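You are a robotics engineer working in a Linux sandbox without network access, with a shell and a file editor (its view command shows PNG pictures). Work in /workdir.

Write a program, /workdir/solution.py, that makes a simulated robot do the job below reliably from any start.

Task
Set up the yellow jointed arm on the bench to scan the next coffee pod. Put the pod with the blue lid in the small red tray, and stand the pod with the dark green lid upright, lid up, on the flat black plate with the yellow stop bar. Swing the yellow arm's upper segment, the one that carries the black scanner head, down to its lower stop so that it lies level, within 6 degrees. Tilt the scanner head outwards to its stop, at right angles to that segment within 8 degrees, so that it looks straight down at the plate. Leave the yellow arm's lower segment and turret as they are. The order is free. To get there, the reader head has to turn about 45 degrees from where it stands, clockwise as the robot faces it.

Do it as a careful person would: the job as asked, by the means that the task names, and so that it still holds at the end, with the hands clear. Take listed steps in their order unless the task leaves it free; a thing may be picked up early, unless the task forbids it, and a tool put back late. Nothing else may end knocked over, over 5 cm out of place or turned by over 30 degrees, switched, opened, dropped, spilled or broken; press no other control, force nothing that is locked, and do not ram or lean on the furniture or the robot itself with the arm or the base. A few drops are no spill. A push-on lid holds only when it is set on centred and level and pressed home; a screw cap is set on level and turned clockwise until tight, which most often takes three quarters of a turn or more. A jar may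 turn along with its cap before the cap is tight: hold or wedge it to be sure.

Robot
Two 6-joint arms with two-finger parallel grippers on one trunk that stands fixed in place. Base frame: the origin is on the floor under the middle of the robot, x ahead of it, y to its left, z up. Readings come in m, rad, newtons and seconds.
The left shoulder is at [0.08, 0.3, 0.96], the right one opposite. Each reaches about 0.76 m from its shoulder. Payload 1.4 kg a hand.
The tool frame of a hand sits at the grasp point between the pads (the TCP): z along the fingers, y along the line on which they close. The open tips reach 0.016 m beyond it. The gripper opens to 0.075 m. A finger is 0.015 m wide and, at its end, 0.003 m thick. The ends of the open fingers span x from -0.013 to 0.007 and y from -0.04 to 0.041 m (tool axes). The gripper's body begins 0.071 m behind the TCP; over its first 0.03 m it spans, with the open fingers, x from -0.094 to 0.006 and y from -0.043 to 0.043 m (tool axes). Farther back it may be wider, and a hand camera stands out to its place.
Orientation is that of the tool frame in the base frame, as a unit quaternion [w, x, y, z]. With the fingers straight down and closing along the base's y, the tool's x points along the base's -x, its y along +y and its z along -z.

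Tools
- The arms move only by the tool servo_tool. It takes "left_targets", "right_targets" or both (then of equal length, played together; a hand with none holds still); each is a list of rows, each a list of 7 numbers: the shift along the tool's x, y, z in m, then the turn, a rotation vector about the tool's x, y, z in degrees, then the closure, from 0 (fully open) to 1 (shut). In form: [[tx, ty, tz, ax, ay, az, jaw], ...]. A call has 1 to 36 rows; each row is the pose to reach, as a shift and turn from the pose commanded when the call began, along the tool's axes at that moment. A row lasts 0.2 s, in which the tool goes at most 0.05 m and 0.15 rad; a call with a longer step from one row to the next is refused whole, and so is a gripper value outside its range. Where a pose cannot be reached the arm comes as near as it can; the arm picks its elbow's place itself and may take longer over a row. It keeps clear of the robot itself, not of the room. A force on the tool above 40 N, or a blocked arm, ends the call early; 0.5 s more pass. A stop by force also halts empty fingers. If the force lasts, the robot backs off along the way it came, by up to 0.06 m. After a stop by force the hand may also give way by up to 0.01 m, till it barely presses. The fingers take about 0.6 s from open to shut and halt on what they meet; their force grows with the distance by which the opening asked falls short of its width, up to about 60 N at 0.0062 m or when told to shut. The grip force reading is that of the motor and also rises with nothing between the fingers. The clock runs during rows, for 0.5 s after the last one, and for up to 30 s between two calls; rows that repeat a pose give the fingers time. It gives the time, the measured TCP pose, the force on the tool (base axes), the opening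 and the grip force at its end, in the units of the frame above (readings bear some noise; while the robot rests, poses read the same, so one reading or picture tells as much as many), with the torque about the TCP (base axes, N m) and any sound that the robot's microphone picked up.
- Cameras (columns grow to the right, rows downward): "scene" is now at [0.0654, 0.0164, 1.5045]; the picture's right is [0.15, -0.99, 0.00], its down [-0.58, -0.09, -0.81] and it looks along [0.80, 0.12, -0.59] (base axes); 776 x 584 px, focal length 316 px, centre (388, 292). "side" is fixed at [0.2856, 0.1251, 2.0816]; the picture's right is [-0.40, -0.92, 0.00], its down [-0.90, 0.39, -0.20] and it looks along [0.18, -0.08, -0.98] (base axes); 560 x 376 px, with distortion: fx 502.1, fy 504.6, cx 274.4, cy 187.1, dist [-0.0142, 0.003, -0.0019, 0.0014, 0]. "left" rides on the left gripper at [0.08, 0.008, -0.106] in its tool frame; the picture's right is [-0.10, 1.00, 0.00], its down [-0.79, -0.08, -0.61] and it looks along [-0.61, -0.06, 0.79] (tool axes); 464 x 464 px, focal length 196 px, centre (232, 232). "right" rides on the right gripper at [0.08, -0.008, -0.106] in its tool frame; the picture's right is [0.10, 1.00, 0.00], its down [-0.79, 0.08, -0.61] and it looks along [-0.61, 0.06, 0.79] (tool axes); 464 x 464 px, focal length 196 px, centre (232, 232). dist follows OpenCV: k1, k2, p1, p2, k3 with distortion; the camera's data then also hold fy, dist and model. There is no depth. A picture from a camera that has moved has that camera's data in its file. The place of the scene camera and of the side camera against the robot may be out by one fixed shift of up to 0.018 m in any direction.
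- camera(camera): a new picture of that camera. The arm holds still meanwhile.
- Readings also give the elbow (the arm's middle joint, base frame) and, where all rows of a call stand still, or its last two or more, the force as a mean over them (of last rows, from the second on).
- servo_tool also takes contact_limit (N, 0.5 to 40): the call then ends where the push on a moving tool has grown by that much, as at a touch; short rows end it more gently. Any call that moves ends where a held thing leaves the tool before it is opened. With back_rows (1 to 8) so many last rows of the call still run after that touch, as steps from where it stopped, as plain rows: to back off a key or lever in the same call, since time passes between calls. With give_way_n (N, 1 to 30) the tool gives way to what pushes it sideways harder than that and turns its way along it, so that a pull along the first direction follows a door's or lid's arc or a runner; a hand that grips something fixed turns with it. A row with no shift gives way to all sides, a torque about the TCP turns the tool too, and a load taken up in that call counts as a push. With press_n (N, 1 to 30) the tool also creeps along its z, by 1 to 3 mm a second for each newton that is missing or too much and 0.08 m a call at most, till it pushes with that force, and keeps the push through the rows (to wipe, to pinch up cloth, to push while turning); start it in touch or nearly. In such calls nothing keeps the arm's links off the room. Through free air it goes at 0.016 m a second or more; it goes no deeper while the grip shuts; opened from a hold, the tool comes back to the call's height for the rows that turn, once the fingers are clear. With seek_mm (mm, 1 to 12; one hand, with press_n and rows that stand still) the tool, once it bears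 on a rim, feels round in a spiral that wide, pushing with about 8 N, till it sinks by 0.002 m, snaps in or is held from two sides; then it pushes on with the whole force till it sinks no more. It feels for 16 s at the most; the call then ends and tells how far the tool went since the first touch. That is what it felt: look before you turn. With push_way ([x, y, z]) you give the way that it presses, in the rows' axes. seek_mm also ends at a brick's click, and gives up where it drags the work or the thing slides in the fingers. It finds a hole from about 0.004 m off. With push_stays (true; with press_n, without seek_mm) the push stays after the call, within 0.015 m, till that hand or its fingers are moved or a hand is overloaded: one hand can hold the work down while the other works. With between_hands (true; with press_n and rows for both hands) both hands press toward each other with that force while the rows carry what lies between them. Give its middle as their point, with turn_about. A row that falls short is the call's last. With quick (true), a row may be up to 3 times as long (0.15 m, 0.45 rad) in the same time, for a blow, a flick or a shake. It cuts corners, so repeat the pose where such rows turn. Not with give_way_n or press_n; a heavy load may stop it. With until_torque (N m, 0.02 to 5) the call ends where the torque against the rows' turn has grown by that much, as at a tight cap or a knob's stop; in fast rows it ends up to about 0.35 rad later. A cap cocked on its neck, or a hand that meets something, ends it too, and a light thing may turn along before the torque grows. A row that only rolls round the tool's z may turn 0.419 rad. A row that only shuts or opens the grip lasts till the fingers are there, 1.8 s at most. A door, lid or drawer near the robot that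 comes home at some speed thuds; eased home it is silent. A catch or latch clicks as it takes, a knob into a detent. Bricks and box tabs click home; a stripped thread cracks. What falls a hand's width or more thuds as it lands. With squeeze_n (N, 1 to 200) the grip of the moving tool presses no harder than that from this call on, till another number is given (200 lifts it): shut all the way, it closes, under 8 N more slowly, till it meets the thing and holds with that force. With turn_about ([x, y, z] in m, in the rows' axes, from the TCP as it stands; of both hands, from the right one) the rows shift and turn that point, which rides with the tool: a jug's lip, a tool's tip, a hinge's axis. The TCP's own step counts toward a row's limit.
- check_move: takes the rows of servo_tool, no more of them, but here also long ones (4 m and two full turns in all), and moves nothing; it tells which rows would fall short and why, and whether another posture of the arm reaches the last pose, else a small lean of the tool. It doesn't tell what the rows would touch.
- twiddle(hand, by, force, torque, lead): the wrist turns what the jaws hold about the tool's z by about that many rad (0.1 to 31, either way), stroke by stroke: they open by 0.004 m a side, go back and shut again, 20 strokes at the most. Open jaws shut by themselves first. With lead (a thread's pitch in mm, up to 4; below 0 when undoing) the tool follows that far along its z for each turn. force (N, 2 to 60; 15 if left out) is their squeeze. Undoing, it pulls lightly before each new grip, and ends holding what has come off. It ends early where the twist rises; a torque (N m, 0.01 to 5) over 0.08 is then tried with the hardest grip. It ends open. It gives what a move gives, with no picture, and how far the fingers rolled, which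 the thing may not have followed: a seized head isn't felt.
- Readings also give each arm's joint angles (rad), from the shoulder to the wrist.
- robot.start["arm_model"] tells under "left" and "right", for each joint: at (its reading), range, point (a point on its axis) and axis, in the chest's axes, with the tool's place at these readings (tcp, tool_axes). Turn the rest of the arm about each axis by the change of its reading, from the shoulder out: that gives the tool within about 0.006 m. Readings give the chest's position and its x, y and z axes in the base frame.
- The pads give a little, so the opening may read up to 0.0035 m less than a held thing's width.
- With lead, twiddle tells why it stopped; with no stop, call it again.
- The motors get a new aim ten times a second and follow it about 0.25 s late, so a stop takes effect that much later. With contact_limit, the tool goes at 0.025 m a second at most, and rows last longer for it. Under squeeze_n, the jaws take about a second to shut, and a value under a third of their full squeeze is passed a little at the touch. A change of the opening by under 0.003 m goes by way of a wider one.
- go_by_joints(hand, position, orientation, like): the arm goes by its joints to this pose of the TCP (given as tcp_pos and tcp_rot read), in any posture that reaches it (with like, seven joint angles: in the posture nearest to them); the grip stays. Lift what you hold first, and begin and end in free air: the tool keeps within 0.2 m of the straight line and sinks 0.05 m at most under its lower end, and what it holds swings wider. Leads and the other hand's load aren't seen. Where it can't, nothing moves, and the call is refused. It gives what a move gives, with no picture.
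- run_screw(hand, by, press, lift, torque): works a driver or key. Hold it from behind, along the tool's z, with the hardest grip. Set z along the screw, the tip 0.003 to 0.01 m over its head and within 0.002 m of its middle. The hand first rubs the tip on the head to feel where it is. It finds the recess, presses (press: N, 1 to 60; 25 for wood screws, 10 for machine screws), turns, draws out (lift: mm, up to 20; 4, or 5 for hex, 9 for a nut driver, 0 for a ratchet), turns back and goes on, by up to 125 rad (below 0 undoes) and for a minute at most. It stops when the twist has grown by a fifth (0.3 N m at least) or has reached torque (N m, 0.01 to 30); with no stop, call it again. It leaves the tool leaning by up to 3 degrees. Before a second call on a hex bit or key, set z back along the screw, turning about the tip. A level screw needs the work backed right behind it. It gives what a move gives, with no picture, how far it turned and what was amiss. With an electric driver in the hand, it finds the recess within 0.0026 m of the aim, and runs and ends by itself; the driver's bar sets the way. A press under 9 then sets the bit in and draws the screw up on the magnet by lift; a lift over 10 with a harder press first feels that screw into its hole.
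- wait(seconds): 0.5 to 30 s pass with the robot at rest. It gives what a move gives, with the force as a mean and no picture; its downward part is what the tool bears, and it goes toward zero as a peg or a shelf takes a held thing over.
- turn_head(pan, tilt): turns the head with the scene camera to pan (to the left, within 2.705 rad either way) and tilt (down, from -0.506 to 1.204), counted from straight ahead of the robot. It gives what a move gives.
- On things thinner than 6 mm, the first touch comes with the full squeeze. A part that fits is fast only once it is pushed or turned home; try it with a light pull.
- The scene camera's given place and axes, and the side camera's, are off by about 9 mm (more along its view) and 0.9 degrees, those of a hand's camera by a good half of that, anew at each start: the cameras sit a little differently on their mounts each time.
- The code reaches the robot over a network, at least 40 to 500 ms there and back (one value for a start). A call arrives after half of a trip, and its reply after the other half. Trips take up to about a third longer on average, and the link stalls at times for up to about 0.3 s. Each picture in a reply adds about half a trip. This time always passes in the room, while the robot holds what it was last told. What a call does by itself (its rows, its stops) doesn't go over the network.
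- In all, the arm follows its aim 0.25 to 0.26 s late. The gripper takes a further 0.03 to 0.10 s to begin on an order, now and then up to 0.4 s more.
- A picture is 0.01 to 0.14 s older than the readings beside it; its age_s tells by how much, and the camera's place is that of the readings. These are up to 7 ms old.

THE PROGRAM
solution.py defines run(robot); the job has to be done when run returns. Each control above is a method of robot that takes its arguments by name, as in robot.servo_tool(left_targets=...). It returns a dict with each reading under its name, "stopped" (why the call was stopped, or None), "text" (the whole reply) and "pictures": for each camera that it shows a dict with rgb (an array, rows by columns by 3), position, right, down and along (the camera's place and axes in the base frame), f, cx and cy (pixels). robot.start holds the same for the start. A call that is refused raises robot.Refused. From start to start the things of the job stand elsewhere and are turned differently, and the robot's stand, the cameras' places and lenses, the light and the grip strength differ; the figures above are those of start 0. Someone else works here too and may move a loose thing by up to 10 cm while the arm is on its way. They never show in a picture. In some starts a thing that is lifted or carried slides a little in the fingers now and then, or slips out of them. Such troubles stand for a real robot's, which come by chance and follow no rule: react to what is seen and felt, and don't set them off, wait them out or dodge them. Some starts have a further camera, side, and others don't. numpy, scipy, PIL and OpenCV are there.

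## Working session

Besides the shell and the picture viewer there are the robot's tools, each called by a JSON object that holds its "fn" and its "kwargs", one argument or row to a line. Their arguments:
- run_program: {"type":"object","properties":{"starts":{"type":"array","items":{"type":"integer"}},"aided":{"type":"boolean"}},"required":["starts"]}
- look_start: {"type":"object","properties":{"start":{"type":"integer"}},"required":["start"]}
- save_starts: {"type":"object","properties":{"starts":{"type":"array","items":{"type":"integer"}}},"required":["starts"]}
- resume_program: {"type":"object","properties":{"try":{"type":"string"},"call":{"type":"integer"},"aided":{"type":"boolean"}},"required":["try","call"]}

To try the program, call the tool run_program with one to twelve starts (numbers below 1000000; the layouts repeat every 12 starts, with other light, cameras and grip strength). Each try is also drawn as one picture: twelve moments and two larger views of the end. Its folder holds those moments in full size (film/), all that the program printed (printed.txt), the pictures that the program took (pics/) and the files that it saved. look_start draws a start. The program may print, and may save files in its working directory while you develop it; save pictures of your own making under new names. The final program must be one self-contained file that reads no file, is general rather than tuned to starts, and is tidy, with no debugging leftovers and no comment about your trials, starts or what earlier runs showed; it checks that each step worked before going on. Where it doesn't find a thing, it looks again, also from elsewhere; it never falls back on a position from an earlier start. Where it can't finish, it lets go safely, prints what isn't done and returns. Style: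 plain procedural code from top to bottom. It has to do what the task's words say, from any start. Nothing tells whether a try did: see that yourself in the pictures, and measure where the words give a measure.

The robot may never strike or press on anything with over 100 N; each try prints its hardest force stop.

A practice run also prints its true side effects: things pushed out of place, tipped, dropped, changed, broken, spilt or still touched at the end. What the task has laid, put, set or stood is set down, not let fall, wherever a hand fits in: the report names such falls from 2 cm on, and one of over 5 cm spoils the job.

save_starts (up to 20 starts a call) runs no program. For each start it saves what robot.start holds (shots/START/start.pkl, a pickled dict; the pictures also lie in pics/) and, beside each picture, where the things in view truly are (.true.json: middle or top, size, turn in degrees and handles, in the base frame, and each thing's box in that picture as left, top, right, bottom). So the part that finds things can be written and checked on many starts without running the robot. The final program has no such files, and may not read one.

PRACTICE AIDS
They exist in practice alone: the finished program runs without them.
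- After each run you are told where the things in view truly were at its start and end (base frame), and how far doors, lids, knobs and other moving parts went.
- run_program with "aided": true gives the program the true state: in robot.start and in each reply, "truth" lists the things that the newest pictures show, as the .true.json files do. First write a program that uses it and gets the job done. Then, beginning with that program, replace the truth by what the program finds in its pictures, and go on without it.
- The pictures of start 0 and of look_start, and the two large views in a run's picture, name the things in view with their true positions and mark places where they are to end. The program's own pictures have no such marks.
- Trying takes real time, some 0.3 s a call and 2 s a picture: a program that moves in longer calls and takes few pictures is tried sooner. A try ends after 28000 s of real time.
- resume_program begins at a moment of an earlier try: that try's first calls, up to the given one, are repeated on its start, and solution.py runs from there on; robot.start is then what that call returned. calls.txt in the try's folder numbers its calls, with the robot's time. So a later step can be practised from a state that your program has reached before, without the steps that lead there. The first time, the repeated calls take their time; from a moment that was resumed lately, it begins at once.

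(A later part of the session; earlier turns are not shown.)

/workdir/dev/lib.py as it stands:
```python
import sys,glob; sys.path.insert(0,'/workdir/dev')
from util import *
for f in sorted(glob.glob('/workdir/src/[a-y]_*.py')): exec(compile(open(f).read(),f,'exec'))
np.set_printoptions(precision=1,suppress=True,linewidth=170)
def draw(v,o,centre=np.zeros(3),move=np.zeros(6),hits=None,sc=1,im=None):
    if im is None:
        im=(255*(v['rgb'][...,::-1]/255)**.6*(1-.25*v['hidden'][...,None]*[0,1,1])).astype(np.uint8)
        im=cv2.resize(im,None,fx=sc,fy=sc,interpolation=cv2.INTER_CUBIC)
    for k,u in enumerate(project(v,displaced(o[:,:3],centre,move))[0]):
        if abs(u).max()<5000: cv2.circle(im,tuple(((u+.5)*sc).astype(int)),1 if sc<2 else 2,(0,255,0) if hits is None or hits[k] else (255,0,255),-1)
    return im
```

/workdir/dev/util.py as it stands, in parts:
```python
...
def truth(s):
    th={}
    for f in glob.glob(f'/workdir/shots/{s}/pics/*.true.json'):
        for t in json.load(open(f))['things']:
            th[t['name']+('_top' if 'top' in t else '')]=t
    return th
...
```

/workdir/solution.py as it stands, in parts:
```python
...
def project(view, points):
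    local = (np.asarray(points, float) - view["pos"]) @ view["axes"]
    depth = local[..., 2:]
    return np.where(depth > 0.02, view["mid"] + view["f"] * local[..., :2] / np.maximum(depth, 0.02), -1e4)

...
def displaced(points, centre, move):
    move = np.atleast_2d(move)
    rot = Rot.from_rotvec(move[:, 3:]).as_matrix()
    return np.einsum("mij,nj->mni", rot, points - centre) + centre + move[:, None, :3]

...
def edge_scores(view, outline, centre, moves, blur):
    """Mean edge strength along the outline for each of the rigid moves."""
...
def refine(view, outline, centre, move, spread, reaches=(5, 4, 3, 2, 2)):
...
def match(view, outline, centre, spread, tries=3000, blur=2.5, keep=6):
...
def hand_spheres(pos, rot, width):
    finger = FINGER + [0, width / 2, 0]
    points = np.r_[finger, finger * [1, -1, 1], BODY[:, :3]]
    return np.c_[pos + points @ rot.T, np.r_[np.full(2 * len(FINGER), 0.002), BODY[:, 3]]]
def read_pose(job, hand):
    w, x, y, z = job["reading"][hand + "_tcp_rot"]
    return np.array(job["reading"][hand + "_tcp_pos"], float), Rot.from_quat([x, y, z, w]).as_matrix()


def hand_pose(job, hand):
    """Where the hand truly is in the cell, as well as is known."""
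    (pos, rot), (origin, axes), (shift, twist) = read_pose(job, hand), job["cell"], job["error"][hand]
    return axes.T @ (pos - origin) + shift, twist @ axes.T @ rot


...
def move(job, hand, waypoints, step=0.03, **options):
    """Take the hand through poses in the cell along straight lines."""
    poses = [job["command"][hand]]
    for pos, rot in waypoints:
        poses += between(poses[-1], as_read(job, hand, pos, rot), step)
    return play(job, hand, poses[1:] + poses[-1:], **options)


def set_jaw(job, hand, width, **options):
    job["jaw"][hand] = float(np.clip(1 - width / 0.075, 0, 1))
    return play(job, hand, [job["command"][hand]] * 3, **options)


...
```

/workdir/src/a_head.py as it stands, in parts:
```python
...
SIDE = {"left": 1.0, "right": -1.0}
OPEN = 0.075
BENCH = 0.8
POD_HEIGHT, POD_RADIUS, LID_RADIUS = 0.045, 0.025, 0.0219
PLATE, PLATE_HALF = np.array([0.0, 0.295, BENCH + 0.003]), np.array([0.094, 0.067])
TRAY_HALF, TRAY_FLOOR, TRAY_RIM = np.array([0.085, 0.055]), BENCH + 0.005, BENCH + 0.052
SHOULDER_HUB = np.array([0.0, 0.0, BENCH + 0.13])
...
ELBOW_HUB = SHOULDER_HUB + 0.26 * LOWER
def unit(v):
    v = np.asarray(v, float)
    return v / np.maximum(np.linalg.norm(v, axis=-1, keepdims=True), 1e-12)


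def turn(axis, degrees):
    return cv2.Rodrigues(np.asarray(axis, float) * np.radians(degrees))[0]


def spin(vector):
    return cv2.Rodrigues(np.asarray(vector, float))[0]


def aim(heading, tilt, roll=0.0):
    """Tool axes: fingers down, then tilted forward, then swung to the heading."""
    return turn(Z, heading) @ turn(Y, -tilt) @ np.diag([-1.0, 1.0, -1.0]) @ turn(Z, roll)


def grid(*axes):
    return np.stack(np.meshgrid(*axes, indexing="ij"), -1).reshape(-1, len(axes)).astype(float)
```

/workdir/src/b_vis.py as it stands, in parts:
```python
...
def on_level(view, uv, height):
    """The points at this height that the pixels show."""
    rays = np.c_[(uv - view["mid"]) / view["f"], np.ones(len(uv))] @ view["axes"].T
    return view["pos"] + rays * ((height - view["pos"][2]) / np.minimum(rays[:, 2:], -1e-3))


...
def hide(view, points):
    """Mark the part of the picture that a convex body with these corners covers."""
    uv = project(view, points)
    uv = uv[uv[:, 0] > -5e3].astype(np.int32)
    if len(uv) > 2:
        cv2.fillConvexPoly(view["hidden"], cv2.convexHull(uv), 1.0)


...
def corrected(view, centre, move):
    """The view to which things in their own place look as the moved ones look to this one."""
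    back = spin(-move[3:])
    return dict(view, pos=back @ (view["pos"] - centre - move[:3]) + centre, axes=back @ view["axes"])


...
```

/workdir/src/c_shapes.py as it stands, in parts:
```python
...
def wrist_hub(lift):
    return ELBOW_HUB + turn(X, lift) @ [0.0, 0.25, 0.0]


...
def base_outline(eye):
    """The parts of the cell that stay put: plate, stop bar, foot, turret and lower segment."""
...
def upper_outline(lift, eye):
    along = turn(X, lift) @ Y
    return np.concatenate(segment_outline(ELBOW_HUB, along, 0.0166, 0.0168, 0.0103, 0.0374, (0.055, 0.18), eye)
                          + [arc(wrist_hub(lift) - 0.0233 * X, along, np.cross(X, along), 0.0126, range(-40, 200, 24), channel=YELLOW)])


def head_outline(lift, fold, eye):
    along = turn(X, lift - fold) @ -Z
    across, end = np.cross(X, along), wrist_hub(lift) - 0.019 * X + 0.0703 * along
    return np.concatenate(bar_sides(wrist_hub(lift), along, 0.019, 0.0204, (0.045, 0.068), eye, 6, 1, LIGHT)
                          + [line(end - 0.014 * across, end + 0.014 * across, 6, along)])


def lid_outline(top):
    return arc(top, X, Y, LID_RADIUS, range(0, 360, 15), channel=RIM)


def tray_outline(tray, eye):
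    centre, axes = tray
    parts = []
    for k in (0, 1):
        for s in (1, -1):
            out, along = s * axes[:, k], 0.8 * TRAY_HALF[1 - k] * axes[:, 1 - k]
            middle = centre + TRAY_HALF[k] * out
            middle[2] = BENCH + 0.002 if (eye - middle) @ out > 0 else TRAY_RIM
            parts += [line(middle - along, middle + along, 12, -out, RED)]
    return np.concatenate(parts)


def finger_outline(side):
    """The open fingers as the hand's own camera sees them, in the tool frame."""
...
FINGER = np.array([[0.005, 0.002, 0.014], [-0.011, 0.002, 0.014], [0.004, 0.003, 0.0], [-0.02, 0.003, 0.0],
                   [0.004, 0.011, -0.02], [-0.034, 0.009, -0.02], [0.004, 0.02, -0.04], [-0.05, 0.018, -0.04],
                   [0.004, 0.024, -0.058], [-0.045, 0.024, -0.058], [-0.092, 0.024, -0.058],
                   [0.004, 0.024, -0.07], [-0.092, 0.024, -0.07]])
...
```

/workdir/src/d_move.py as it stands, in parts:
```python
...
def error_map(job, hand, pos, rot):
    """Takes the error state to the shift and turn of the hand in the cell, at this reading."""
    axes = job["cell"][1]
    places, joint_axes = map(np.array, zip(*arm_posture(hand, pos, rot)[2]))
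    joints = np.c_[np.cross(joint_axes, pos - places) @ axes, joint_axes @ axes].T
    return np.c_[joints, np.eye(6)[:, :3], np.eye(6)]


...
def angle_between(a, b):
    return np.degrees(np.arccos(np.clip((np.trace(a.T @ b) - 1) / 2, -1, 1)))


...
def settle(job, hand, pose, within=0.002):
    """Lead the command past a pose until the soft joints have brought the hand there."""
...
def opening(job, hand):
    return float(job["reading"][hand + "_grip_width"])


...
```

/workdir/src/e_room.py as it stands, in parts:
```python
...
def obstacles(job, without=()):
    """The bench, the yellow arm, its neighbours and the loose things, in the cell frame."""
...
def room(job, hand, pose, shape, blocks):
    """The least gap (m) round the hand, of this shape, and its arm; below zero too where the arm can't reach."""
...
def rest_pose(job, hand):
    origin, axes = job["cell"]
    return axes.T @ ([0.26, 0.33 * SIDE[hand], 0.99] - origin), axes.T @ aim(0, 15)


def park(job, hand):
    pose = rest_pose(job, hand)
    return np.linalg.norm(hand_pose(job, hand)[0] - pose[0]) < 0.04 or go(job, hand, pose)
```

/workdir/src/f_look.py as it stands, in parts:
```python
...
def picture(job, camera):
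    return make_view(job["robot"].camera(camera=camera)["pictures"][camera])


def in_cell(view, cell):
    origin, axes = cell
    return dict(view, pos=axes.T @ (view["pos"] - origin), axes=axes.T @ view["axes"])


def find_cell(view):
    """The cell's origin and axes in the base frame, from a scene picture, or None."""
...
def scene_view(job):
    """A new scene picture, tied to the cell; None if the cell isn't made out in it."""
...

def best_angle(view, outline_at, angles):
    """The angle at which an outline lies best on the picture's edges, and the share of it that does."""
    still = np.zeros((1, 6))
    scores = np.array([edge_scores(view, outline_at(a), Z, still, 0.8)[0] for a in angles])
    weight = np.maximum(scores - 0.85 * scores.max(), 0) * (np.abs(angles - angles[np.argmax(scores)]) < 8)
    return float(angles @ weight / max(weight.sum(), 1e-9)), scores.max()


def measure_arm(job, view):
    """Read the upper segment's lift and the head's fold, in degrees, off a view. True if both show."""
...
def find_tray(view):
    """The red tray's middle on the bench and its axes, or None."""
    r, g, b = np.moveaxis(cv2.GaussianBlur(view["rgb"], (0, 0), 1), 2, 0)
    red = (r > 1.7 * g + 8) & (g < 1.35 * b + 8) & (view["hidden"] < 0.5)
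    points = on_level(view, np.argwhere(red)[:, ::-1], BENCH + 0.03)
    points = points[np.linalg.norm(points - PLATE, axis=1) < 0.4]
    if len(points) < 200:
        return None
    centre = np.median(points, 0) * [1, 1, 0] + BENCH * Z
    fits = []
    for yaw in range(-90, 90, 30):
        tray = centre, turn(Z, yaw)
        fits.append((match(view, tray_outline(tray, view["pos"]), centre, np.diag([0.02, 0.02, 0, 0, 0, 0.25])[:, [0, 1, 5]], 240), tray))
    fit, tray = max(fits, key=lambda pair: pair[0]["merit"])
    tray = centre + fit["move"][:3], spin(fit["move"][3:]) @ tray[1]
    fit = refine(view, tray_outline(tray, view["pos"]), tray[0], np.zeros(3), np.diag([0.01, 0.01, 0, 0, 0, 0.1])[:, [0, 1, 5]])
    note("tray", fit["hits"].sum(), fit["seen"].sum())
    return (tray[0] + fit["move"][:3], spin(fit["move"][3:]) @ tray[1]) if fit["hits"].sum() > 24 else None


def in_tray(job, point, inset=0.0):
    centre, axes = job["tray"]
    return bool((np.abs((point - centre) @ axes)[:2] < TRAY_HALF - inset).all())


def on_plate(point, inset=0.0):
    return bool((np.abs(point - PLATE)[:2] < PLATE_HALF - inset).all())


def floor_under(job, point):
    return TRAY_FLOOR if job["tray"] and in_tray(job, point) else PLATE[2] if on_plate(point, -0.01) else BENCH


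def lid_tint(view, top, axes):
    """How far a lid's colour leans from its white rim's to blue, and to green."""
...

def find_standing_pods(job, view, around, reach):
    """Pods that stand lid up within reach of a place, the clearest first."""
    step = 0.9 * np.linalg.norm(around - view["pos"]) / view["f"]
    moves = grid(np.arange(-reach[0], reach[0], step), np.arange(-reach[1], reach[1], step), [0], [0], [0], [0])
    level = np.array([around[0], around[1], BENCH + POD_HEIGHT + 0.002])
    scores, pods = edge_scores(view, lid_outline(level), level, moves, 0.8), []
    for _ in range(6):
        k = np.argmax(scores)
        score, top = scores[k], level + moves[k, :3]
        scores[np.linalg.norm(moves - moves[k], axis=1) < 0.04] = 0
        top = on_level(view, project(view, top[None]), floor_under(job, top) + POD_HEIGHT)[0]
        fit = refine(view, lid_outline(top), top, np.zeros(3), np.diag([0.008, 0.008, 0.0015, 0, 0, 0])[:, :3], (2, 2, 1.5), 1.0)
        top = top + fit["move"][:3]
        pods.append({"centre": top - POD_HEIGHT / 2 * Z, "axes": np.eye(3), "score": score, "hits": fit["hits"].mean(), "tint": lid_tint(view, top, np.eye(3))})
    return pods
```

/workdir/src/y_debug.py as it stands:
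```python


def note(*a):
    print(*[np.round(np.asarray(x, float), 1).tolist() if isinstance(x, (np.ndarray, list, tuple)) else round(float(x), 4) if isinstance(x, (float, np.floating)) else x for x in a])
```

```bash
cd /workdir; python - <<'E'
s=open('src/a_head.py').read()
s=s.replace('BENCH + 0.052','BENCH + 0.051');open('src/a_head.py','w').write(s)
s=open('src/c_shapes.py').read()
s=s.replace('''            middle = centre + TRAY_HALF[k] * out
            middle[2] = BENCH + 0.002 if (eye - middle) @ out > 0 else TRAY_RIM
''','''            middle = centre + TRAY_HALF[k] * out
            middle = middle + 0.002 * (Z - out) if (eye - middle) @ out > 0 else middle + (TRAY_RIM - BENCH) * Z
''');open('src/c_shapes.py','w').write(s)
s=open('src/f_look.py').read()
s=s.replace('''def best_angle''','''def hand_view(job, hand, load=None):
    """A new picture of a hand's camera, tied to the cell; it also narrows down the hand's error. None if it can't be tied."""
    view = in_cell(picture(job, hand), read_pose(job, hand))
    view["pos"] = view["pos"] + [-0.001, 0, 0.011]
    if hand not in job["mount"] and opening(job, hand) > OPEN - 0.002:
        fit = match(view, finger_outline(SIDE[hand]), view["pos"], np.diag([0.005, 0.005, 0.006] + [0.007] * 3), 1500)
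        note("fingers", fit["hits"].sum(), fit["move"][:3] * 1000)
        if fit["hits"].mean() > 0.65:
            job["mount"][hand] = view["pos"].copy(), fit["move"]
    if hand not in job["mount"]:
        return None
    view = corrected(view, *job["mount"][hand])
    half = opening(job, hand) / 2
    for s in (1, -1):
        hide(view, np.r_[FINGER + [0.004, half + 0.002, 0.004], FINGER * [1, 0, 1] + [-0.004, half - 0.002, 0.004]] * [1, s, 1])
    hide(view, grid([0.01, -0.094], [-0.062, 0.062], [-0.057, -0.13]))
    if load is not None:
        hide(view, (load[:, None, :3] + 1.1 * load[:, None, 3:] * np.r_[np.eye(3), -np.eye(3), unit(grid([-1, 1], [-1, 1], [-1, 1]))]).reshape(-1, 3))
    (pos, rot), error = hand_pose(job, hand), job["error"][hand]
    view = dict(view, pos=pos + rot @ view["pos"], axes=rot @ view["axes"])
    travel = np.linalg.norm(pos - error["at"][0]) / 0.3 + angle_between(rot, error["at"][1]) / 90
    cov = error["cov"] + np.diag(DRIFT ** 2) * min(travel + 0.02, 1.0)
    onto = error_map(job, hand, *read_pose(job, hand))
    prior = onto @ cov @ onto.T
    outline = np.concatenate([base_outline(view["pos"]), upper_outline(job["lift"], view["pos"]), head_outline(job["lift"], job["fold"], view["pos"])]
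                             + [lid_outline(pod["centre"] + POD_HEIGHT / 2 * Z) for pod in job["pods"].values() if upright(pod)])
    fit = match(view, outline, pos, np.linalg.cholesky(prior), 3000)
    note("hand", hand, fit["hits"].sum(), fit["seen"].sum(), fit["move"][:3] * 1000, np.degrees(fit["move"][3:]), "sd", np.sqrt(np.diag(fit["cov"])[:3]) * 1000)
    show(view, outline, pos, fit)
    if fit["hits"].sum() < max(25, 0.5 * fit["seen"].sum()):
        return None
    gain = cov @ onto.T @ np.linalg.inv(prior)
    change = -np.r_[spin(-fit["move"][3:]) @ fit["move"][:3], fit["move"][3:]]
    error.update(mean=error["mean"] + gain @ change, cov=cov - gain @ (prior - fit["cov"]) @ gain.T, at=(pos, rot))
    return corrected(view, pos, fit["move"])


def best_angle''')
s=s.replace('''def floor_under''','''def upright(pod):
    return pod["axes"][2, 2] > 0.98


def floor_under''')
s=s.replace('''fit["hits"].sum() > 24 else None''','''fit["hits"].sum() > max(20, 0.6 * fit["seen"].sum()) else None''')
s=s[:s.index('def find_standing_pods')]+'''def find_standing_pods(job, view, around, reach):
    """Pods that stand lid up within reach (along x and y) of a place, by colour."""
    level = np.array([around[0], around[1], BENCH + POD_HEIGHT + 0.002])
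    step = np.linalg.norm(level - view["pos"]) / view["f"]
    moves = grid(np.arange(-reach[0], reach[0], step), np.arange(-reach[1], reach[1], step), [0], [0], [0], [0])
    scores, pods = edge_scores(view, lid_outline(level), level, moves, 0.8), {}
    for _ in range(6):
        k = np.argmax(scores)
        score, top = scores[k], level + moves[k, :3]
        scores[np.linalg.norm(moves - moves[k], axis=1) < 0.02] = 0
        top = on_level(view, project(view, top[None]), floor_under(job, top) + POD_HEIGHT)[0]
        fit = refine(view, lid_outline(top), top, np.zeros(3), np.diag([0.008, 0.008, 0.0015, 0, 0, 0])[:, :3], (2, 2, 1.5), 1.0)
        top = top + fit["move"][:3]
        blue, green = lid_tint(view, top, np.eye(3))
        if score > 0.45 and fit["hits"].mean() > 0.9:
            note("lid", top * 1000, round(score, 2), fit["hits"].sum(), round(blue, 2), round(green, 2))
            pods.setdefault("blue" if blue > 0.07 else "green", {"centre": top - POD_HEIGHT / 2 * Z, "axes": np.eye(3)})
    return pods


def survey(job):
    """Park both hands and take in the whole cell with the head's camera. True if the cell was made out."""
    for hand in SIDE:
        park(job, hand)
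    for pan, tilt in ((0.0, 0.8), (0.2, 0.7), (-0.2, 0.9)):
        if (pan, tilt) != job["gaze"]:
            job["reading"], job["gaze"] = job["robot"].turn_head(pan=pan, tilt=tilt), (pan, tilt)
        view = scene_view(job)
        if view is None:
            continue
        job["tray"] = find_tray(view)
        job["arm seen"] = measure_arm(job, view)
        job["pods"] = find_standing_pods(job, view, [0.08, 0.25], (0.2, 0.38))
        if job["tray"] and job["arm seen"] and len(job["pods"]) == 2:
            break
    return view is not None
'''
open('src/f_look.py','w').write(s)
E
cat > src/g_pods.py <<'E'


# ---- The pods.

GRIP_DEPTH, SQUEEZE = 0.008, 15.0


def hover(pose):
    return pose[0] + 0.05 * Z - 0.02 * unit(pose[1][:, 2] * [1, 1, 0]), pose[1]


def get_bearings(job, hand):
    """Before a hand's first job: show its camera the plate and the foot, from well clear of both."""
    if hand in job["mount"] and job["error"][hand]["mean"].any():
        return True
    set_jaw(job, hand, OPEN)
    y, heading, tilt = (0.3, -20, 35) if hand == "left" else (0.17, 10, 40)
    for dx, dz, swing in ((0, 0, 0), (-0.02, 0.03, -15), (0.02, 0.02, 15)):
        pose = np.array([-0.14 + dx, y, BENCH + 0.18 + dz]), aim(heading + swing, tilt)
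        if go(job, hand, pose, 0.05) and hand_view(job, hand):
            return True
    return False


def ways_to_hold(job, hand, tilt, point, width, without):
    """The room at each heading with the TCP at a point, and above it."""
    blocks, shape, ways = obstacles(job, without), hand_spheres(width), []
    for heading in range(-110, 111, 10):
        pose = point, aim(heading, tilt)
        gap = room(job, hand, pose, shape, blocks)
        if gap > 0.003:
            ways.append((min(gap, room(job, hand, hover(pose), shape, blocks) - 0.003, 0.017), heading))
    return ways


def goal_spots(job, colour):
    """Where the pod's foot may go, the best first."""
    if colour == "blue":
        centre, axes = job["tray"]
        return [centre + (TRAY_FLOOR - BENCH) * Z + along * axes[:, 0] for along in (0, -0.03, 0.03)]
    return [PLATE + [dx, dy, 0] for dx, dy in ((0, 0), (-0.02, -0.015), (-0.02, 0.015))]


def plan_transfer(job, colour):
    """The hand, and the poses to take the pod and to set it down, that leave the most room; or None."""
    grip = job["pods"][colour]["centre"] + (POD_HEIGHT / 2 - GRIP_DEPTH) * Z
    best, plan = -np.inf, None
    for hand in SIDE:
        for tilt in range(20, 56, 5):
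            takes = ways_to_hold(job, hand, tilt, grip, OPEN, [colour])
            for rank, spot in enumerate(goal_spots(job, colour) if takes else []):
                point = spot + (POD_HEIGHT - GRIP_DEPTH) * Z
                for gap_there, there in ways_to_hold(job, hand, tilt, point, 0.066, [colour]):
                    for gap_here, here in takes:
                        score = (min(gap_here, gap_there) + 0.3 * (gap_here + gap_there) - 0.002 * (rank > 0) - 1e-4 * abs(tilt - 35)
                                 - 1e-5 * (abs(here - there) + abs(here + 30 * SIDE[hand])) + 0.002 * (hand in job["mount"]))
                        if score > best and min(gap_here, gap_there) > 0.003:
                            best, plan = score, (hand, (grip, aim(here, tilt)), (point, aim(there, tilt)))
                            told = hand, tilt, here, there, rank, gap_here * 1000, gap_there * 1000
    note("plan", colour, *(told if plan else ["none"]))
    return plan


def look_at_pod(job, hand, colour):
    """Place the pod anew from the hand's camera. How far it was from where it was thought to be; None if it isn't there."""
    view, before = hand_view(job, hand), job["pods"][colour]["centre"]
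    pod = view and find_standing_pods(job, view, before, (0.03, 0.03)).get(colour)
    if not pod:
        return None
    job["pods"][colour] = pod
    return np.linalg.norm(pod["centre"] - before)


def holding(job, hand):
    return 0.03 < opening(job, hand) < 0.058


def withdraw(job, hand, width=OPEN):
    set_jaw(job, hand, width, squeeze_n=200)
    move(job, hand, [hover(hand_pose(job, hand))], 0.012)
    set_jaw(job, hand, OPEN)


def take_pod(job, hand, colour, rot):
    """Look from above, line up and grip the pod by its rim. The spheres that it fills in the tool frame, or None."""
    def grip():
        return job["pods"][colour]["centre"] + (POD_HEIGHT / 2 - GRIP_DEPTH) * Z, rot

    for extra in (0.04, 0.0):
        pos = hover(grip())[0] + extra * (Z - 0.5 * unit(rot[:, 2] * [1, 1, 0]))
        if extra and room(job, hand, (pos, rot), hand_spheres(OPEN), obstacles(job)) < 0.02:
            continue
        moved = look_at_pod(job, hand, colour) if go(job, hand, (pos, rot)) else None
        if moved is None or moved > 0.01:
            return None
    above = grip()[0] + 0.028 * Z, rot
    if not (move(job, hand, [above], 0.012) and settle(job, hand, above, 0.006) and move(job, hand, [grip()], 0.008) and settle(job, hand, grip())):
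        withdraw(job, hand)
        return None
    set_jaw(job, hand, 0.0, squeeze_n=SQUEEZE)
    if not holding(job, hand):
        withdraw(job, hand)
        return None
    pos, rot = hand_pose(job, hand)
    return np.r_[rot.T @ (job["pods"].pop(colour)["centre"] - pos), POD_RADIUS][None]


def put_pod(job, hand, colour, load, pose):
    """Carry the held pod to its goal and set it down."""
    rot = pose[1]
    foot = pose[0] - (POD_HEIGHT - GRIP_DEPTH) * Z
    pos, held = hand_pose(job, hand)
    under = (pos + held @ load[0, :3])[2] - POD_HEIGHT / 2
    height = (TRAY_RIM if colour == "blue" or in_tray(job, pos) else PLATE[2]) + 0.022

    def over(spot, level):
        return np.r_[spot[:2], level + POD_HEIGHT / 2] - rot @ load[0, :3], rot

    if not (move(job, hand, [(pos + (height - under) * Z, held)], 0.012) and go(job, hand, over(foot, height), 0.012, load, 0.02)):
        return False
    view = hand_view(job, hand, load)
    if colour == "blue":
        tray = view and find_tray(view)
        if tray:
            note("tray shift", (tray[0] - job["tray"][0]) * 1000)
            foot, job["tray"] = foot + tray[0] - job["tray"][0], tray
    if not (holding(job, hand) and move(job, hand, [over(foot, height)], 0.012) and move(job, hand, [over(foot, foot[2])], 0.008)):
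        return False
    settle(job, hand, over(foot, foot[2] - 0.001))
    job["pods"][colour] = {"centre": foot + POD_HEIGHT / 2 * Z, "axes": np.eye(3)}
    return True


def pod_in_place(job, colour):
    pod = job["pods"].get(colour)
    if pod is None:
        return False
    if colour == "blue":
        return bool(job["tray"]) and in_tray(job, pod["centre"], 0.015)
    return upright(pod) and on_plate(pod["centre"], 0.028)


def move_pod(job, colour):
    """One go at bringing a pod to its goal."""
    plan = plan_transfer(job, colour)
    if plan and plan[0] not in job["mount"]:
        if not get_bearings(job, plan[0]):
            return
        plan = plan_transfer(job, colour)
    if not plan:
        return
    hand, take, put = plan
    park(job, "right" if hand == "left" else "left")
    load = take_pod(job, hand, colour, take[1]) if get_bearings(job, hand) else None
    if load is not None:
        put_pod(job, hand, colour, load, put)
        withdraw(job, hand, 0.066)
E
cat > src/h_arm.py <<'E'


# ---- The yellow arm. Both joints are pushed with shut fingers.

def press_stroke(job, heading, tilt, arm):
    """Poses that lay the fingers' straight edge on the upper segment, arm metres from the elbow, and take it down."""
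    rot = aim(heading, tilt)
    angles = np.r_[job["lift"] + 9, np.linspace(job["lift"], -3, 6)]
    return [(ELBOW_HUB + turn(X, a) @ [0, arm, 0.019] - rot @ [0.007, 0, -0.004], rot) for a in angles]


def tilt_stroke(job, heading, tilt, depth):
    """Poses that bring the finger tips up behind the head's inner corner, depth metres in from its middle, and swing it out."""
    rot, lift, fold = aim(heading, tilt), job["lift"], job["fold"]
    tip = rot @ [-0.01, 0, 0.012]
    corners = [wrist_hub(lift) + turn(X, lift - a) @ [depth, -0.0235, -0.069] for a in np.linspace(fold, -8, 6)]
    return [(point - tip, rot) for point in [corners[0] + [0, -0.018, -0.015], corners[0] + [0, -0.015, 0]] + corners]


def ready_for(stroke):
    pos, rot = stroke[0]
    return np.r_[(pos - 0.085 * unit(rot[:, 2] * [1, 1, 0]))[:2], max(pos[2], ELBOW_HUB[2] - 0.01)], rot


def plan_stroke(job, stroke_at, choices, touched):
    """The hand and the choice, earlier ones preferred, that leave the most room along the stroke; or None."""
    blocks, shape, best, plan = obstacles(job, touched), hand_spheres(0.0), 0.004, None
    for hand in SIDE:
        for rank, choice in enumerate(choices):
            stroke = stroke_at(job, *choice)
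            gap = min(room(job, hand, pose, shape, blocks) for pose in [ready_for(stroke)] + stroke)
            score = min(gap, 0.04) * (1 - 0.5 * rank / len(choices)) * (1.2 if hand in job["mount"] else 1)
            if score > best:
                best, plan = score, (hand, choice)
    note("stroke", str(plan), best)
    return plan


def line_up(job, stroke_at, choices, touched):
    """Bring a shut hand to face the stroke's start and look there. The hand and its stroke, or None."""
    plan = plan_stroke(job, stroke_at, choices, touched)
    if plan and plan[0] not in job["mount"]:
        park(job, "right" if plan[0] == "left" else "left")
        plan = get_bearings(job, plan[0]) and plan_stroke(job, stroke_at, choices, touched)
    if not plan:
        return None
    hand, choice = plan
    park(job, "right" if hand == "left" else "left")
    if not get_bearings(job, hand):
        return None
    set_jaw(job, hand, 0.0, squeeze_n=SQUEEZE)
    stroke = stroke_at(job, *choice)
    return (hand, stroke) if go(job, hand, ready_for(stroke), 0.04) and hand_view(job, hand) else None


def lower_segment(job):
    choices = [(heading, tilt, arm) for tilt in (80, 90, 100) for arm in (0.19, 0.16, 0.13) for heading in (0, 20, -20, 40, -40)]
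    lined = line_up(job, press_stroke, choices, ["upper"])
    if not lined:
        return
    hand, stroke = lined
    if move(job, hand, stroke[:1], 0.015) and settle(job, hand, stroke[0], 0.005):
        for pose in stroke[1:]:
            move(job, hand, [pose], 0.008)
            note("press", (hand_pose(job, hand)[0] - pose[0]) * 1000)
        job["lift"] = 0.0
    pos, rot = hand_pose(job, hand)
    move(job, hand, [(pos + 0.03 * Z, rot), ready_for([(pos + 0.03 * Z, rot)])], 0.015)


def tilt_head(job):
    choices = [(heading, tilt, 0.0) for tilt in (90, 80, 100) for heading in (20, 10, 30)]
    lined = line_up(job, tilt_stroke, choices, ["upper", "head"])
    if not lined:
        return
    hand, stroke = lined
    back = -0.085 * unit(stroke[0][1][:, 2] * [1, 1, 0])
    if move(job, hand, [(stroke[0][0] + back, stroke[0][1]), stroke[0]], 0.015) and move(job, hand, stroke[1:2], 0.008) and settle(job, hand, stroke[1]):
        hand_view(job, hand)
        for pose in stroke[2:]:
            move(job, hand, [pose], 0.006)
            note("tilt", (hand_pose(job, hand)[0] - pose[0]) * 1000)
        job["fold"] = 0.0
    pos, rot = hand_pose(job, hand)
    move(job, hand, [(pos - 0.02 * Y, rot), (pos - 0.02 * Y + back, rot)], 0.015)
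E
cat > src/x_run.py <<'E'


# ---- The job.

def begin(robot):
    """Draw both hands back out of the view and find the cell. The job's state, or None."""
    job = {"robot": robot, "reading": robot.start, "cell": (np.zeros(3), np.eye(3)), "jaw": dict.fromkeys(SIDE, 0.0), "mount": {},
           "pods": {}, "tray": None, "lift": 0.0, "fold": 0.0, "arm seen": False, "gaze": None}
    job["command"] = {hand: read_pose(job, hand) for hand in SIDE}
    job["error"] = {hand: {"mean": np.zeros(15), "cov": np.diag(ERROR_SPREAD ** 2), "at": job["command"][hand]} for hand in SIDE}
    for hand in SIDE:
        pos, rot = read_pose(job, hand)
        move(job, hand, [(pos + [-0.05, 0, 0.04], rot), rest_pose(job, hand)])
    for job["gaze"] in ((0.0, 0.8), (0.2, 0.7), (-0.2, 0.9), (0.0, 0.6)):
        job["reading"] = robot.turn_head(pan=job["gaze"][0], tilt=job["gaze"][1])
        job["cell"] = find_cell(picture(job, "scene"))
        if job["cell"]:
            return job
    return None


def run(robot):
    job = begin(robot)
    survey(job)
    for colour in ("blue", "green"):
        for _ in range(3):
            if pod_in_place(job, colour):
                break
            if colour in job["pods"] and job["tray"]:
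                move_pod(job, colour)
            survey(job)
    lower_segment(job)
    survey(job)
    tilt_head(job)
    survey(job)
E
cat >> src/y_debug.py <<'E'


SHOWN = [0]


def show(view, outline, centre, fit):
    im = (255 * (view["rgb"][..., ::-1] / 255) ** .6 * (1 - .25 * view["hidden"][..., None] * [0, 1, 1])).astype(np.uint8).copy()
    for u, h in zip(project(view, displaced(outline[:, :3], centre, fit["move"]))[0], fit["hits"]):
        if abs(u).max() < 5000:
            cv2.circle(im, tuple((u + .5).astype(int)), 1, (0, 255, 0) if h else (255, 0, 255), -1)
    SHOWN[0] += 1
    cv2.imwrite("fit%02d.jpg" % SHOWN[0], im)
E
cat > build.sh <<'E'
#!/bin/sh
cd /workdir; cat src/[a-y]_*.py > solution.py; python -m pyflakes solution.py 2>/dev/null; python -c "import ast;ast.parse(open('solution.py').read())"; wc -l solution.py
E
chmod +x build.sh; ./build.sh
cat > dev/s3.py <<'E'
exec(open('/workdir/dev/lib.py').read())
import time
def mkjob(s):
    d=load(s);t=truth(s);T=np.array(t['yellow arm turret']['pivot'])*[1,1,0]
    job=dict(reading=d,cell=(T,np.eye(3)),error={h:{'mean':np.zeros(15)} for h in SIDE},lift=30,fold=45,mount={})
    job['tray']=(np.array(t['reject tray']['centre'])-T)*[1,1,0]+BENCH*Z,turn(Z,(t['reject tray']['yaw'])%180-90)
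    job['pods']={c:dict(centre=np.array(t[n]['centre'])-T,axes=np.eye(3)) for c,n in(('green','coffee pod'),('blue','rejected decaf pod'))}
    return job
if __name__=='__main__':
  for s in range(12):
    job=mkjob(s);t0=time.time();print('==',s,job['cell'][0]*1000)
    plan_transfer(job,'blue');job['pods']['blue']['centre']=job['tray'][0]+0.027*Z;plan_transfer(job,'green')
    plan_stroke(job,press_stroke,[(heading, tilt, arm) for tilt in (80, 90, 100) for arm in (0.19, 0.16, 0.13) for heading in (0, 20, -20, 40, -40)],['upper']);job['lift']=0
    plan_stroke(job,tilt_stroke,[(heading, tilt, 0.0) for tilt in (90, 80, 100) for heading in (20, 10, 30)],['upper','head'])
  print(time.time()-t0)
E
python dev/s3.py
```

```text
984 solution.py
== 0 [ 510. -130.    0.]
plan blue left 25 -30 -20 0 17.0 7.3406
plan green left 35 -60 -60 0 17.0 17.0
stroke ('right', (20, 90, 0.13)) 0.0199
stroke ('right', (20, 90, 0.0)) 0.04
== 1 [ 510. -130.    0.]
plan blue left 35 -30 70 0 17.0 17.0
plan green left 35 -30 -30 0 17.0 17.0
stroke ('right', (20, 90, 0.13)) 0.0199
stroke ('right', (20, 90, 0.0)) 0.04
== 2 [ 560. -230.    0.]
plan blue left 35 -70 60 0 15.3184 12.3802
plan green right 35 -10 30 0 17.0 17.0
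stroke ('right', (20, 90, 0.13)) 0.0199
stroke ('right', (20, 90, 0.0)) 0.04
== 3 [ 560. -230.    0.]
plan blue left 35 -30 70 0 17.0 17.0
plan green right 35 30 30 0 17.0 17.0
stroke ('right', (20, 90, 0.13)) 0.0199
stroke ('right', (20, 90, 0.0)) 0.04
== 4 [ 510. -180.    0.]
plan blue left 45 -30 60 0 17.0 8.8032
plan green left 35 -80 -80 0 17.0 17.0
stroke ('right', (20, 80, 0.13)) 0.0269
stroke ('right', (20, 90, 0.0)) 0.04
== 5 [ 560. -230.    0.]
plan blue left 25 -50 -30 0 17.0 9.9742
plan green right 40 20 60 0 17.0 17.0
stroke ('right', (20, 90, 0.13)) 0.0199
stroke ('right', (20, 90, 0.0)) 0.04
== 6 [ 510. -180.    0.]
plan blue left 35 70 70 0 17.0 17.0
plan green left 40 -70 -30 0 17.0 17.0
stroke ('right', (20, 80, 0.13)) 0.0269
stroke ('right', (20, 90, 0.0)) 0.04
== 7 [ 610. -280.    0.]
plan blue left 30 -80 -50 0 17.0 6.4589
plan green right 40 30 50 0 17.0 17.0
stroke ('right', (20, 90, 0.13)) 0.0199
stroke ('right', (20, 90, 0.0)) 0.04
== 8 [ 560. -230.    0.]
plan blue left 25 -40 -40 0 17.0 7.376
plan green right 35 30 30 0 17.0 17.0
stroke ('right', (20, 90, 0.13)) 0.0199
stroke ('right', (20, 90, 0.0)) 0.04
== 9 [ 510. -130.    0.]
plan blue left 35 0 70 0 17.0 17.0
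plan green left 35 -30 -30 0 17.0 17.0
stroke ('right', (20, 90, 0.13)) 0.0199
stroke ('right', (20, 90, 0.0)) 0.04
== 10 [ 560. -180.    0.]
plan blue left 30 -70 70 0 17.0 17.0
plan green left 50 -60 -30 0 8.57 17.0
stroke ('right', (20, 90, 0.13)) 0.0199
stroke ('right', (20, 90, 0.0)) 0.04
== 11 [ 460. -130.    0.]
plan blue left 35 -30 70 0 17.0 16.9585
plan green right 35 20 30 0 17.0 17.0
stroke ('right', (20, 80, 0.13)) 0.0269
stroke ('right', (20, 90, 0.0)) 0.04
2.5926218032836914
```

```bash
cd /workdir; python - <<'E'
s=open('src/g_pods.py').read()
s=s.replace('point, 0.066, [colour])','point, 0.06, [colour])').replace('withdraw(job, hand, 0.066)','withdraw(job, hand, 0.062)')
s=s.replace('- 1e-5 * (abs(here - there) + abs(here + 30 * SIDE[hand]))','- 4e-5 * (abs(here - there) + abs(here + 30 * SIDE[hand]) + abs(there + 30 * SIDE[hand]))')
open('src/g_pods.py','w').write(s)
s=open('src/h_arm.py').read()
s=s.replace('min(gap, 0.04) * (1','min(gap, 0.025) * (1').replace('for tilt in (80, 90, 100) for arm in (0.19, 0.16, 0.13)','for arm in (0.19, 0.16, 0.13) for tilt in (80, 90, 100)')
open('src/h_arm.py','w').write(s)
s=open('dev/s3.py').read()
s=s.replace('for tilt in (80, 90, 100) for arm in (0.19, 0.16, 0.13)','for arm in (0.19, 0.16, 0.13) for tilt in (80, 90, 100)')
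open('dev/s3.py','w').write(s)
E
./build.sh; wc -l src/*; python dev/s3.py | paste - - - - - | cut -c1-200
```

```text
984 solution.py
   42 src/a_head.py
  143 src/b_vis.py
  120 src/c_shapes.py
  100 src/d_move.py
   93 src/e_room.py
  193 src/f_look.py
  157 src/g_pods.py
   85 src/h_arm.py
   35 src/x_run.py
   16 src/y_debug.py
  984 total
== 0 [ 510. -130.    0.]	plan blue left 20 -30 -20 0 17.0 9.9007	plan green left 35 -60 -60 0 17.0 17.0	stroke ('right', (20, 90, 0.13)) 0.015	stroke ('right', (20, 90, 0.0)) 0.025
== 1 [ 510. -130.    0.]	plan blue left 35 -30 70 0 17.0 17.0	plan green left 35 -30 -30 0 17.0 17.0	stroke ('right', (20, 90, 0.13)) 0.015	stroke ('right', (20, 90, 0.0)) 0.025
== 2 [ 560. -230.    0.]	plan blue left 35 -70 60 0 15.3184 13.8658	plan green right 40 0 10 0 17.0 17.0	stroke ('right', (20, 90, 0.13)) 0.015	stroke ('right', (20, 90, 0.0)) 0.025
== 3 [ 560. -230.    0.]	plan blue left 30 -30 60 0 17.0 16.9662	plan green right 35 30 30 0 17.0 17.0	stroke ('right', (20, 90, 0.13)) 0.015	stroke ('right', (20, 90, 0.0)) 0.025
== 4 [ 510. -180.    0.]	plan blue left 45 -30 60 0 17.0 10.4371	plan green left 40 -70 -70 0 17.0 17.0	stroke ('right', (20, 80, 0.13)) 0.0164	stroke ('right', (20, 90, 0.0)) 0.025
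== 5 [ 560. -230.    0.]	plan blue left 25 -40 -30 0 14.6509 11.9026	plan green right 35 20 20 1 17.0 17.0	stroke ('right', (20, 90, 0.13)) 0.015	stroke ('right', (20, 90, 0.0)) 0.025
== 6 [ 510. -180.    0.]	plan blue left 35 70 70 0 17.0 17.0	plan green left 45 -60 -30 0 16.9762 17.0	stroke ('right', (20, 80, 0.13)) 0.0164	stroke ('right', (20, 90, 0.0)) 0.025
== 7 [ 610. -280.    0.]	plan blue left 25 -70 -40 0 17.0 8.2638	plan green right 40 30 30 0 17.0 17.0	stroke ('right', (20, 90, 0.13)) 0.015	stroke ('right', (20, 90, 0.0)) 0.025
== 8 [ 560. -230.    0.]	plan blue left 20 -30 -30 0 15.6006 9.2693	plan green right 35 30 30 0 17.0 17.0	stroke ('right', (20, 90, 0.13)) 0.015	stroke ('right', (20, 90, 0.0)) 0.025
== 9 [ 510. -130.    0.]	plan blue left 35 0 70 0 17.0 17.0	plan green left 35 -30 -30 0 17.0 17.0	stroke ('right', (20, 90, 0.13)) 0.015	stroke ('right', (20, 90, 0.0)) 0.025
== 10 [ 560. -180.    0.]	plan blue left 30 -70 70 0 17.0 17.0	plan green left 50 -60 -30 0 8.57 17.0	stroke ('right', (20, 90, 0.13)) 0.015	stroke ('left', (20, 90, 0.0)) 0.025
== 11 [ 460. -130.    0.]	plan blue left 35 -30 70 0 17.0 17.0	plan green left 30 -30 -30 0 17.0 17.0	stroke ('right', (20, 80, 0.13)) 0.0164	stroke ('right', (20, 90, 0.0)) 0.025
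2.5959978103637695				
```

{"fn": "run_program", "kwargs": {
  "starts": [3]
}}

```text
start 3: the program ran to its end; ended at 151 s after 82 calls; force stops 0; side effects: none; picture: runs/004_start3/film.png
truly, at the start (base frame, m): rejected decaf pod middle [0.509, 0.046, 0.825], turned 70.0 degrees; reject tray top [0.539, 0.198, 0.803], turned -94.0 degrees; coffee pod middle [0.488, -0.104, 0.822], turned -77.0 degrees; reading nest top [0.562, 0.065, 0.803], turned 90.0 degrees; yellow arm upper segment middle [0.556, -0.12, 1.224], turned to 30.0 degrees (shut 0.0, open 60.0); reader head middle [0.559, 0.024, 1.282], turned to 45.0 degrees (shut 0.0, open 45.0); leak tester lid middle [0.545, 0.35, 0.896], turned to -0.0 degrees (shut 0.0, open 105.0); yellow arm turret middle [0.553, -0.23, 0.912], turned to -0.0 degrees (shut 0.0, open -70.0); reject tray middle [0.539, 0.198, 0.825], turned -94.0 degrees; leak tester catch middle [0.621, 0.35, 0.879], turned to 0.0 degrees (shut 0.0, open 90.0); yellow arm lower segment middle [0.56, -0.208, 1.053], turned to -0.0 degrees (shut 0.0, open -20.0); leak test button middle [0.663, 0.4, 0.866], slid to -0.0 (shut 0.0, open 0.004); check scale middle [0.572, 0.555, 0.809], turned 90.0 degrees; rear case flap middle [0.493, -0.578, 1.026], turned to 104.0 degrees (shut 0.0, open 150.0); right case flap middle [0.68, -0.453, 1.032], turned to 98.0 degrees (shut 0.0, open 150.0); shipping case middle [0.68, -0.578, 0.886], turned 90.0 degrees
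truly, at the end (base frame, m): rejected decaf pod middle [0.537, 0.192, 0.826], turned 158.0 degrees; reject tray top [0.539, 0.198, 0.803], turned -94.0 degrees; coffee pod middle [0.56, 0.065, 0.825], turned -67.0 degrees; reading nest top [0.562, 0.065, 0.803], turned 90.0 degrees; yellow arm upper segment middle [0.564, -0.114, 1.212], turned to 20.6 degrees (shut 0.0, open 60.0); reader head middle [0.577, 0.055, 1.243], turned to 10.9 degrees (shut 0.0, open 45.0); leak tester lid middle [0.545, 0.35, 0.896], turned to -0.0 degrees (shut 0.0, open 105.0); yellow arm turret middle [0.553, -0.23, 0.912], turned to -3.7 degrees (shut 0.0, open -70.0); yellow arm lower segment middle [0.561, -0.208, 1.053], turned to 0.2 degrees (shut 0.0, open -20.0); rear case flap middle [0.493, -0.578, 1.026], turned to 104.0 degrees (shut 0.0, open 150.0); reject tray middle [0.539, 0.198, 0.825], turned -94.0 degrees; leak tester catch middle [0.621, 0.35, 0.879], turned to 0.0 degrees (shut 0.0, open 90.0); read button middle [0.651, -0.27, 0.84], slid to -0.0 (shut 0.0, open 0.004); check scale middle [0.572, 0.555, 0.809], turned 90.0 degrees; leak test button middle [0.663, 0.4, 0.866], slid to -0.0 (shut 0.0, open 0.004); right case flap middle [0.68, -0.453, 1.032], turned to 98.0 degrees (shut 0.0, open 150.0)
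truly, parts that move: yellow arm upper segment turns from 0 (shut) to 60 (open) degrees: 30 at the start, 18.9 to 30 on the way, 20.6 at the end; reader head turns from 0 (shut) to 45 (open) degrees: 45 at the start, 10.9 to 45 on the way, 10.9 at the end; leak tester lid turns from 0 (shut) to 105 (open) degrees: -0 at the start, -0 to -0 on the way, -0 at the end; yellow arm turret turns from 0 (shut) to -70 (open) degrees: -0 at the start, -3.7 to -0 on the way, -3.7 at the end; leak tester catch turns from 0 (shut) to 90 (open) degrees: 0 at the start, 0 to 0 on the way, 0 at the end; yellow arm lower segment turns from 0 (shut) to -20 (open) degrees: -0 at the start, -0 to 0.2 on the way, 0.2 at the end; leak test button slides from 0 (shut) to 4 (open) mm: -0 at the start, -0 to -0 on the way, -0 at the end; rear case flap turns from 0 (shut) to 150 (open) degrees: 104 at the start, 104 to 104 on the way, 104 at the end
5, -4.2, -3.2] 0.075 None
fingers 60 [1.9, -3.7, 4.3]
hand right 142 150 [12.2, 13.0, 4.7] [2.1, -1.5, -0.1] sd [0.9, 1.3, 1.0]
stroke ('right', (20, 80, 0.13)) 0.0193
play right 4 [-1.2, -2.6, -0.7] 0.0008 None
go right [-75.0, 106.2, 1289.5] tries 0 lack 0.0 ends [100.0, 50.0]
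play right 13 [-6.9, -1.1, -7.7] 0.0008 None
hand right 64 76 [2.0, -3.7, 3.8] [-0.8, -0.1, -1.4] sd [2.5, 1.3, 1.6]
play right 7 [-5.9, -0.9, -5.6] 0.0008 None
play right 2 [3.3, 3.0, 5.3] 0.0008 None
settle [0.1, -0.0, 1.4]
play right 4 [6.1, 1.7, 6.5] 0.0008 None
press [4.7, -7.7, -1.2]
play right 3 [4.5, -0.3, 6.1] 0.0006 None
press [4.7, -14.6, 10.9]
play right 3 [4.1, -1.7, 7.0] 0.0006 None
press [4.3, -21.4, 23.7]
play right 3 [3.0, -2.6, 5.7] 0.0006 None
press [4.1, -24.1, 33.8]
play right 3 [1.6, -2.2, 6.6] 0.0006 None
press [4.4, -22.0, 39.0]
play right 3 [2.2, -1.7, 6.7] 0.0006 None
press [4.1, -19.8, 45.9]
play right 13 [3.8, 1.5, 3.4] 0.0008 None
go right [-292.1, -93.3, 990.0] tries 0 lack 0.0 ends [72.0, 117.0]
play right 16 [0.5, 0.9, 1.5] 0.0008 None
scene 126 127 [7.5, 4.1, 10.0]
tray 48 48
arm 19.4 0.84 45.3 0.64
lid [-23.4, 421.0, 850.0] 0.87 24 0.29 0.14
lid [-0.2, 294.2, 847.9] 0.83 24 -0.04 0.13
stroke ('right', (20, 90, 0.0)) 0.03
play right 4 [1.2, 1.4, 1.8] 0.0008 None
go right [-91.2, 178.5, 1192.2] tries 0 lack 0.0 ends [118.0, 46.0]
play right 15 [-1.8, -1.8, -2.3] 0.0008 None
hand right 49 57 [0.3, 2.6, 0.5] [0.3, 0.0, 0.2] sd [1.2, 2.4, 1.6]
play right 8 [-3.9, -1.5, -3.5] 0.0008 None
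play right 3 [-6.7, -4.8, -6.0] 0.0008 None
play right 3 [-7.0, -4.5, -4.7] 0.001 None
play right 2 [-10.4, -7.6, -8.9] 0.001 None
play right 2 [-6.9, -5.3, -6.2] 0.0008 None
settle [2.7, 0.4, -4.2]
hand right 19 34 [2.3, -4.0, -2.9] [-0.3, -0.7, -0.2] sd [2.4, 2.1, 2.8]
play right 6 [-4.9, -4.9, -2.4] 0.0008 None
tilt [-1.1, -7.3, 2.6]
play right 4 [-4.4, -5.8, -0.9] 0.0006 None
tilt [0.3, -16.1, 10.4]
play right 4 [-4.6, -7.1, -1.1] 0.0006 None
tilt [3.6, -22.2, 12.7]
play right 4 [-5.0, -7.2, -1.4] 0.0006 None
tilt [4.5, -23.0, 10.0]
play right 4 [-5.6, -7.6, -2.6] 0.0006 None
tilt [5.3, -23.5, 7.3]
play right 4 [-5.8, -8.5, -2.4] 0.0004 None
tilt [7.7, -26.9, 4.6]
play right 11 [3.9, 2.9, 2.5] 0.0008 None
go right [-292.1, -93.3, 990.0] tries 0 lack 0.0 ends [49.0, 116.0]
play right 16 [-0.9, 1.6, -0.8] 0.0008 None
scene 122 127 [8.4, 9.5, 10.2]
tray 48 48
arm 22.8 0.82 14.8 0.78
lid [-23.3, 420.9, 850.0] 0.87 24 0.29 0.14
lid [-0.2, 293.9, 847.9] 0.81 24 -0.04 0.13
```

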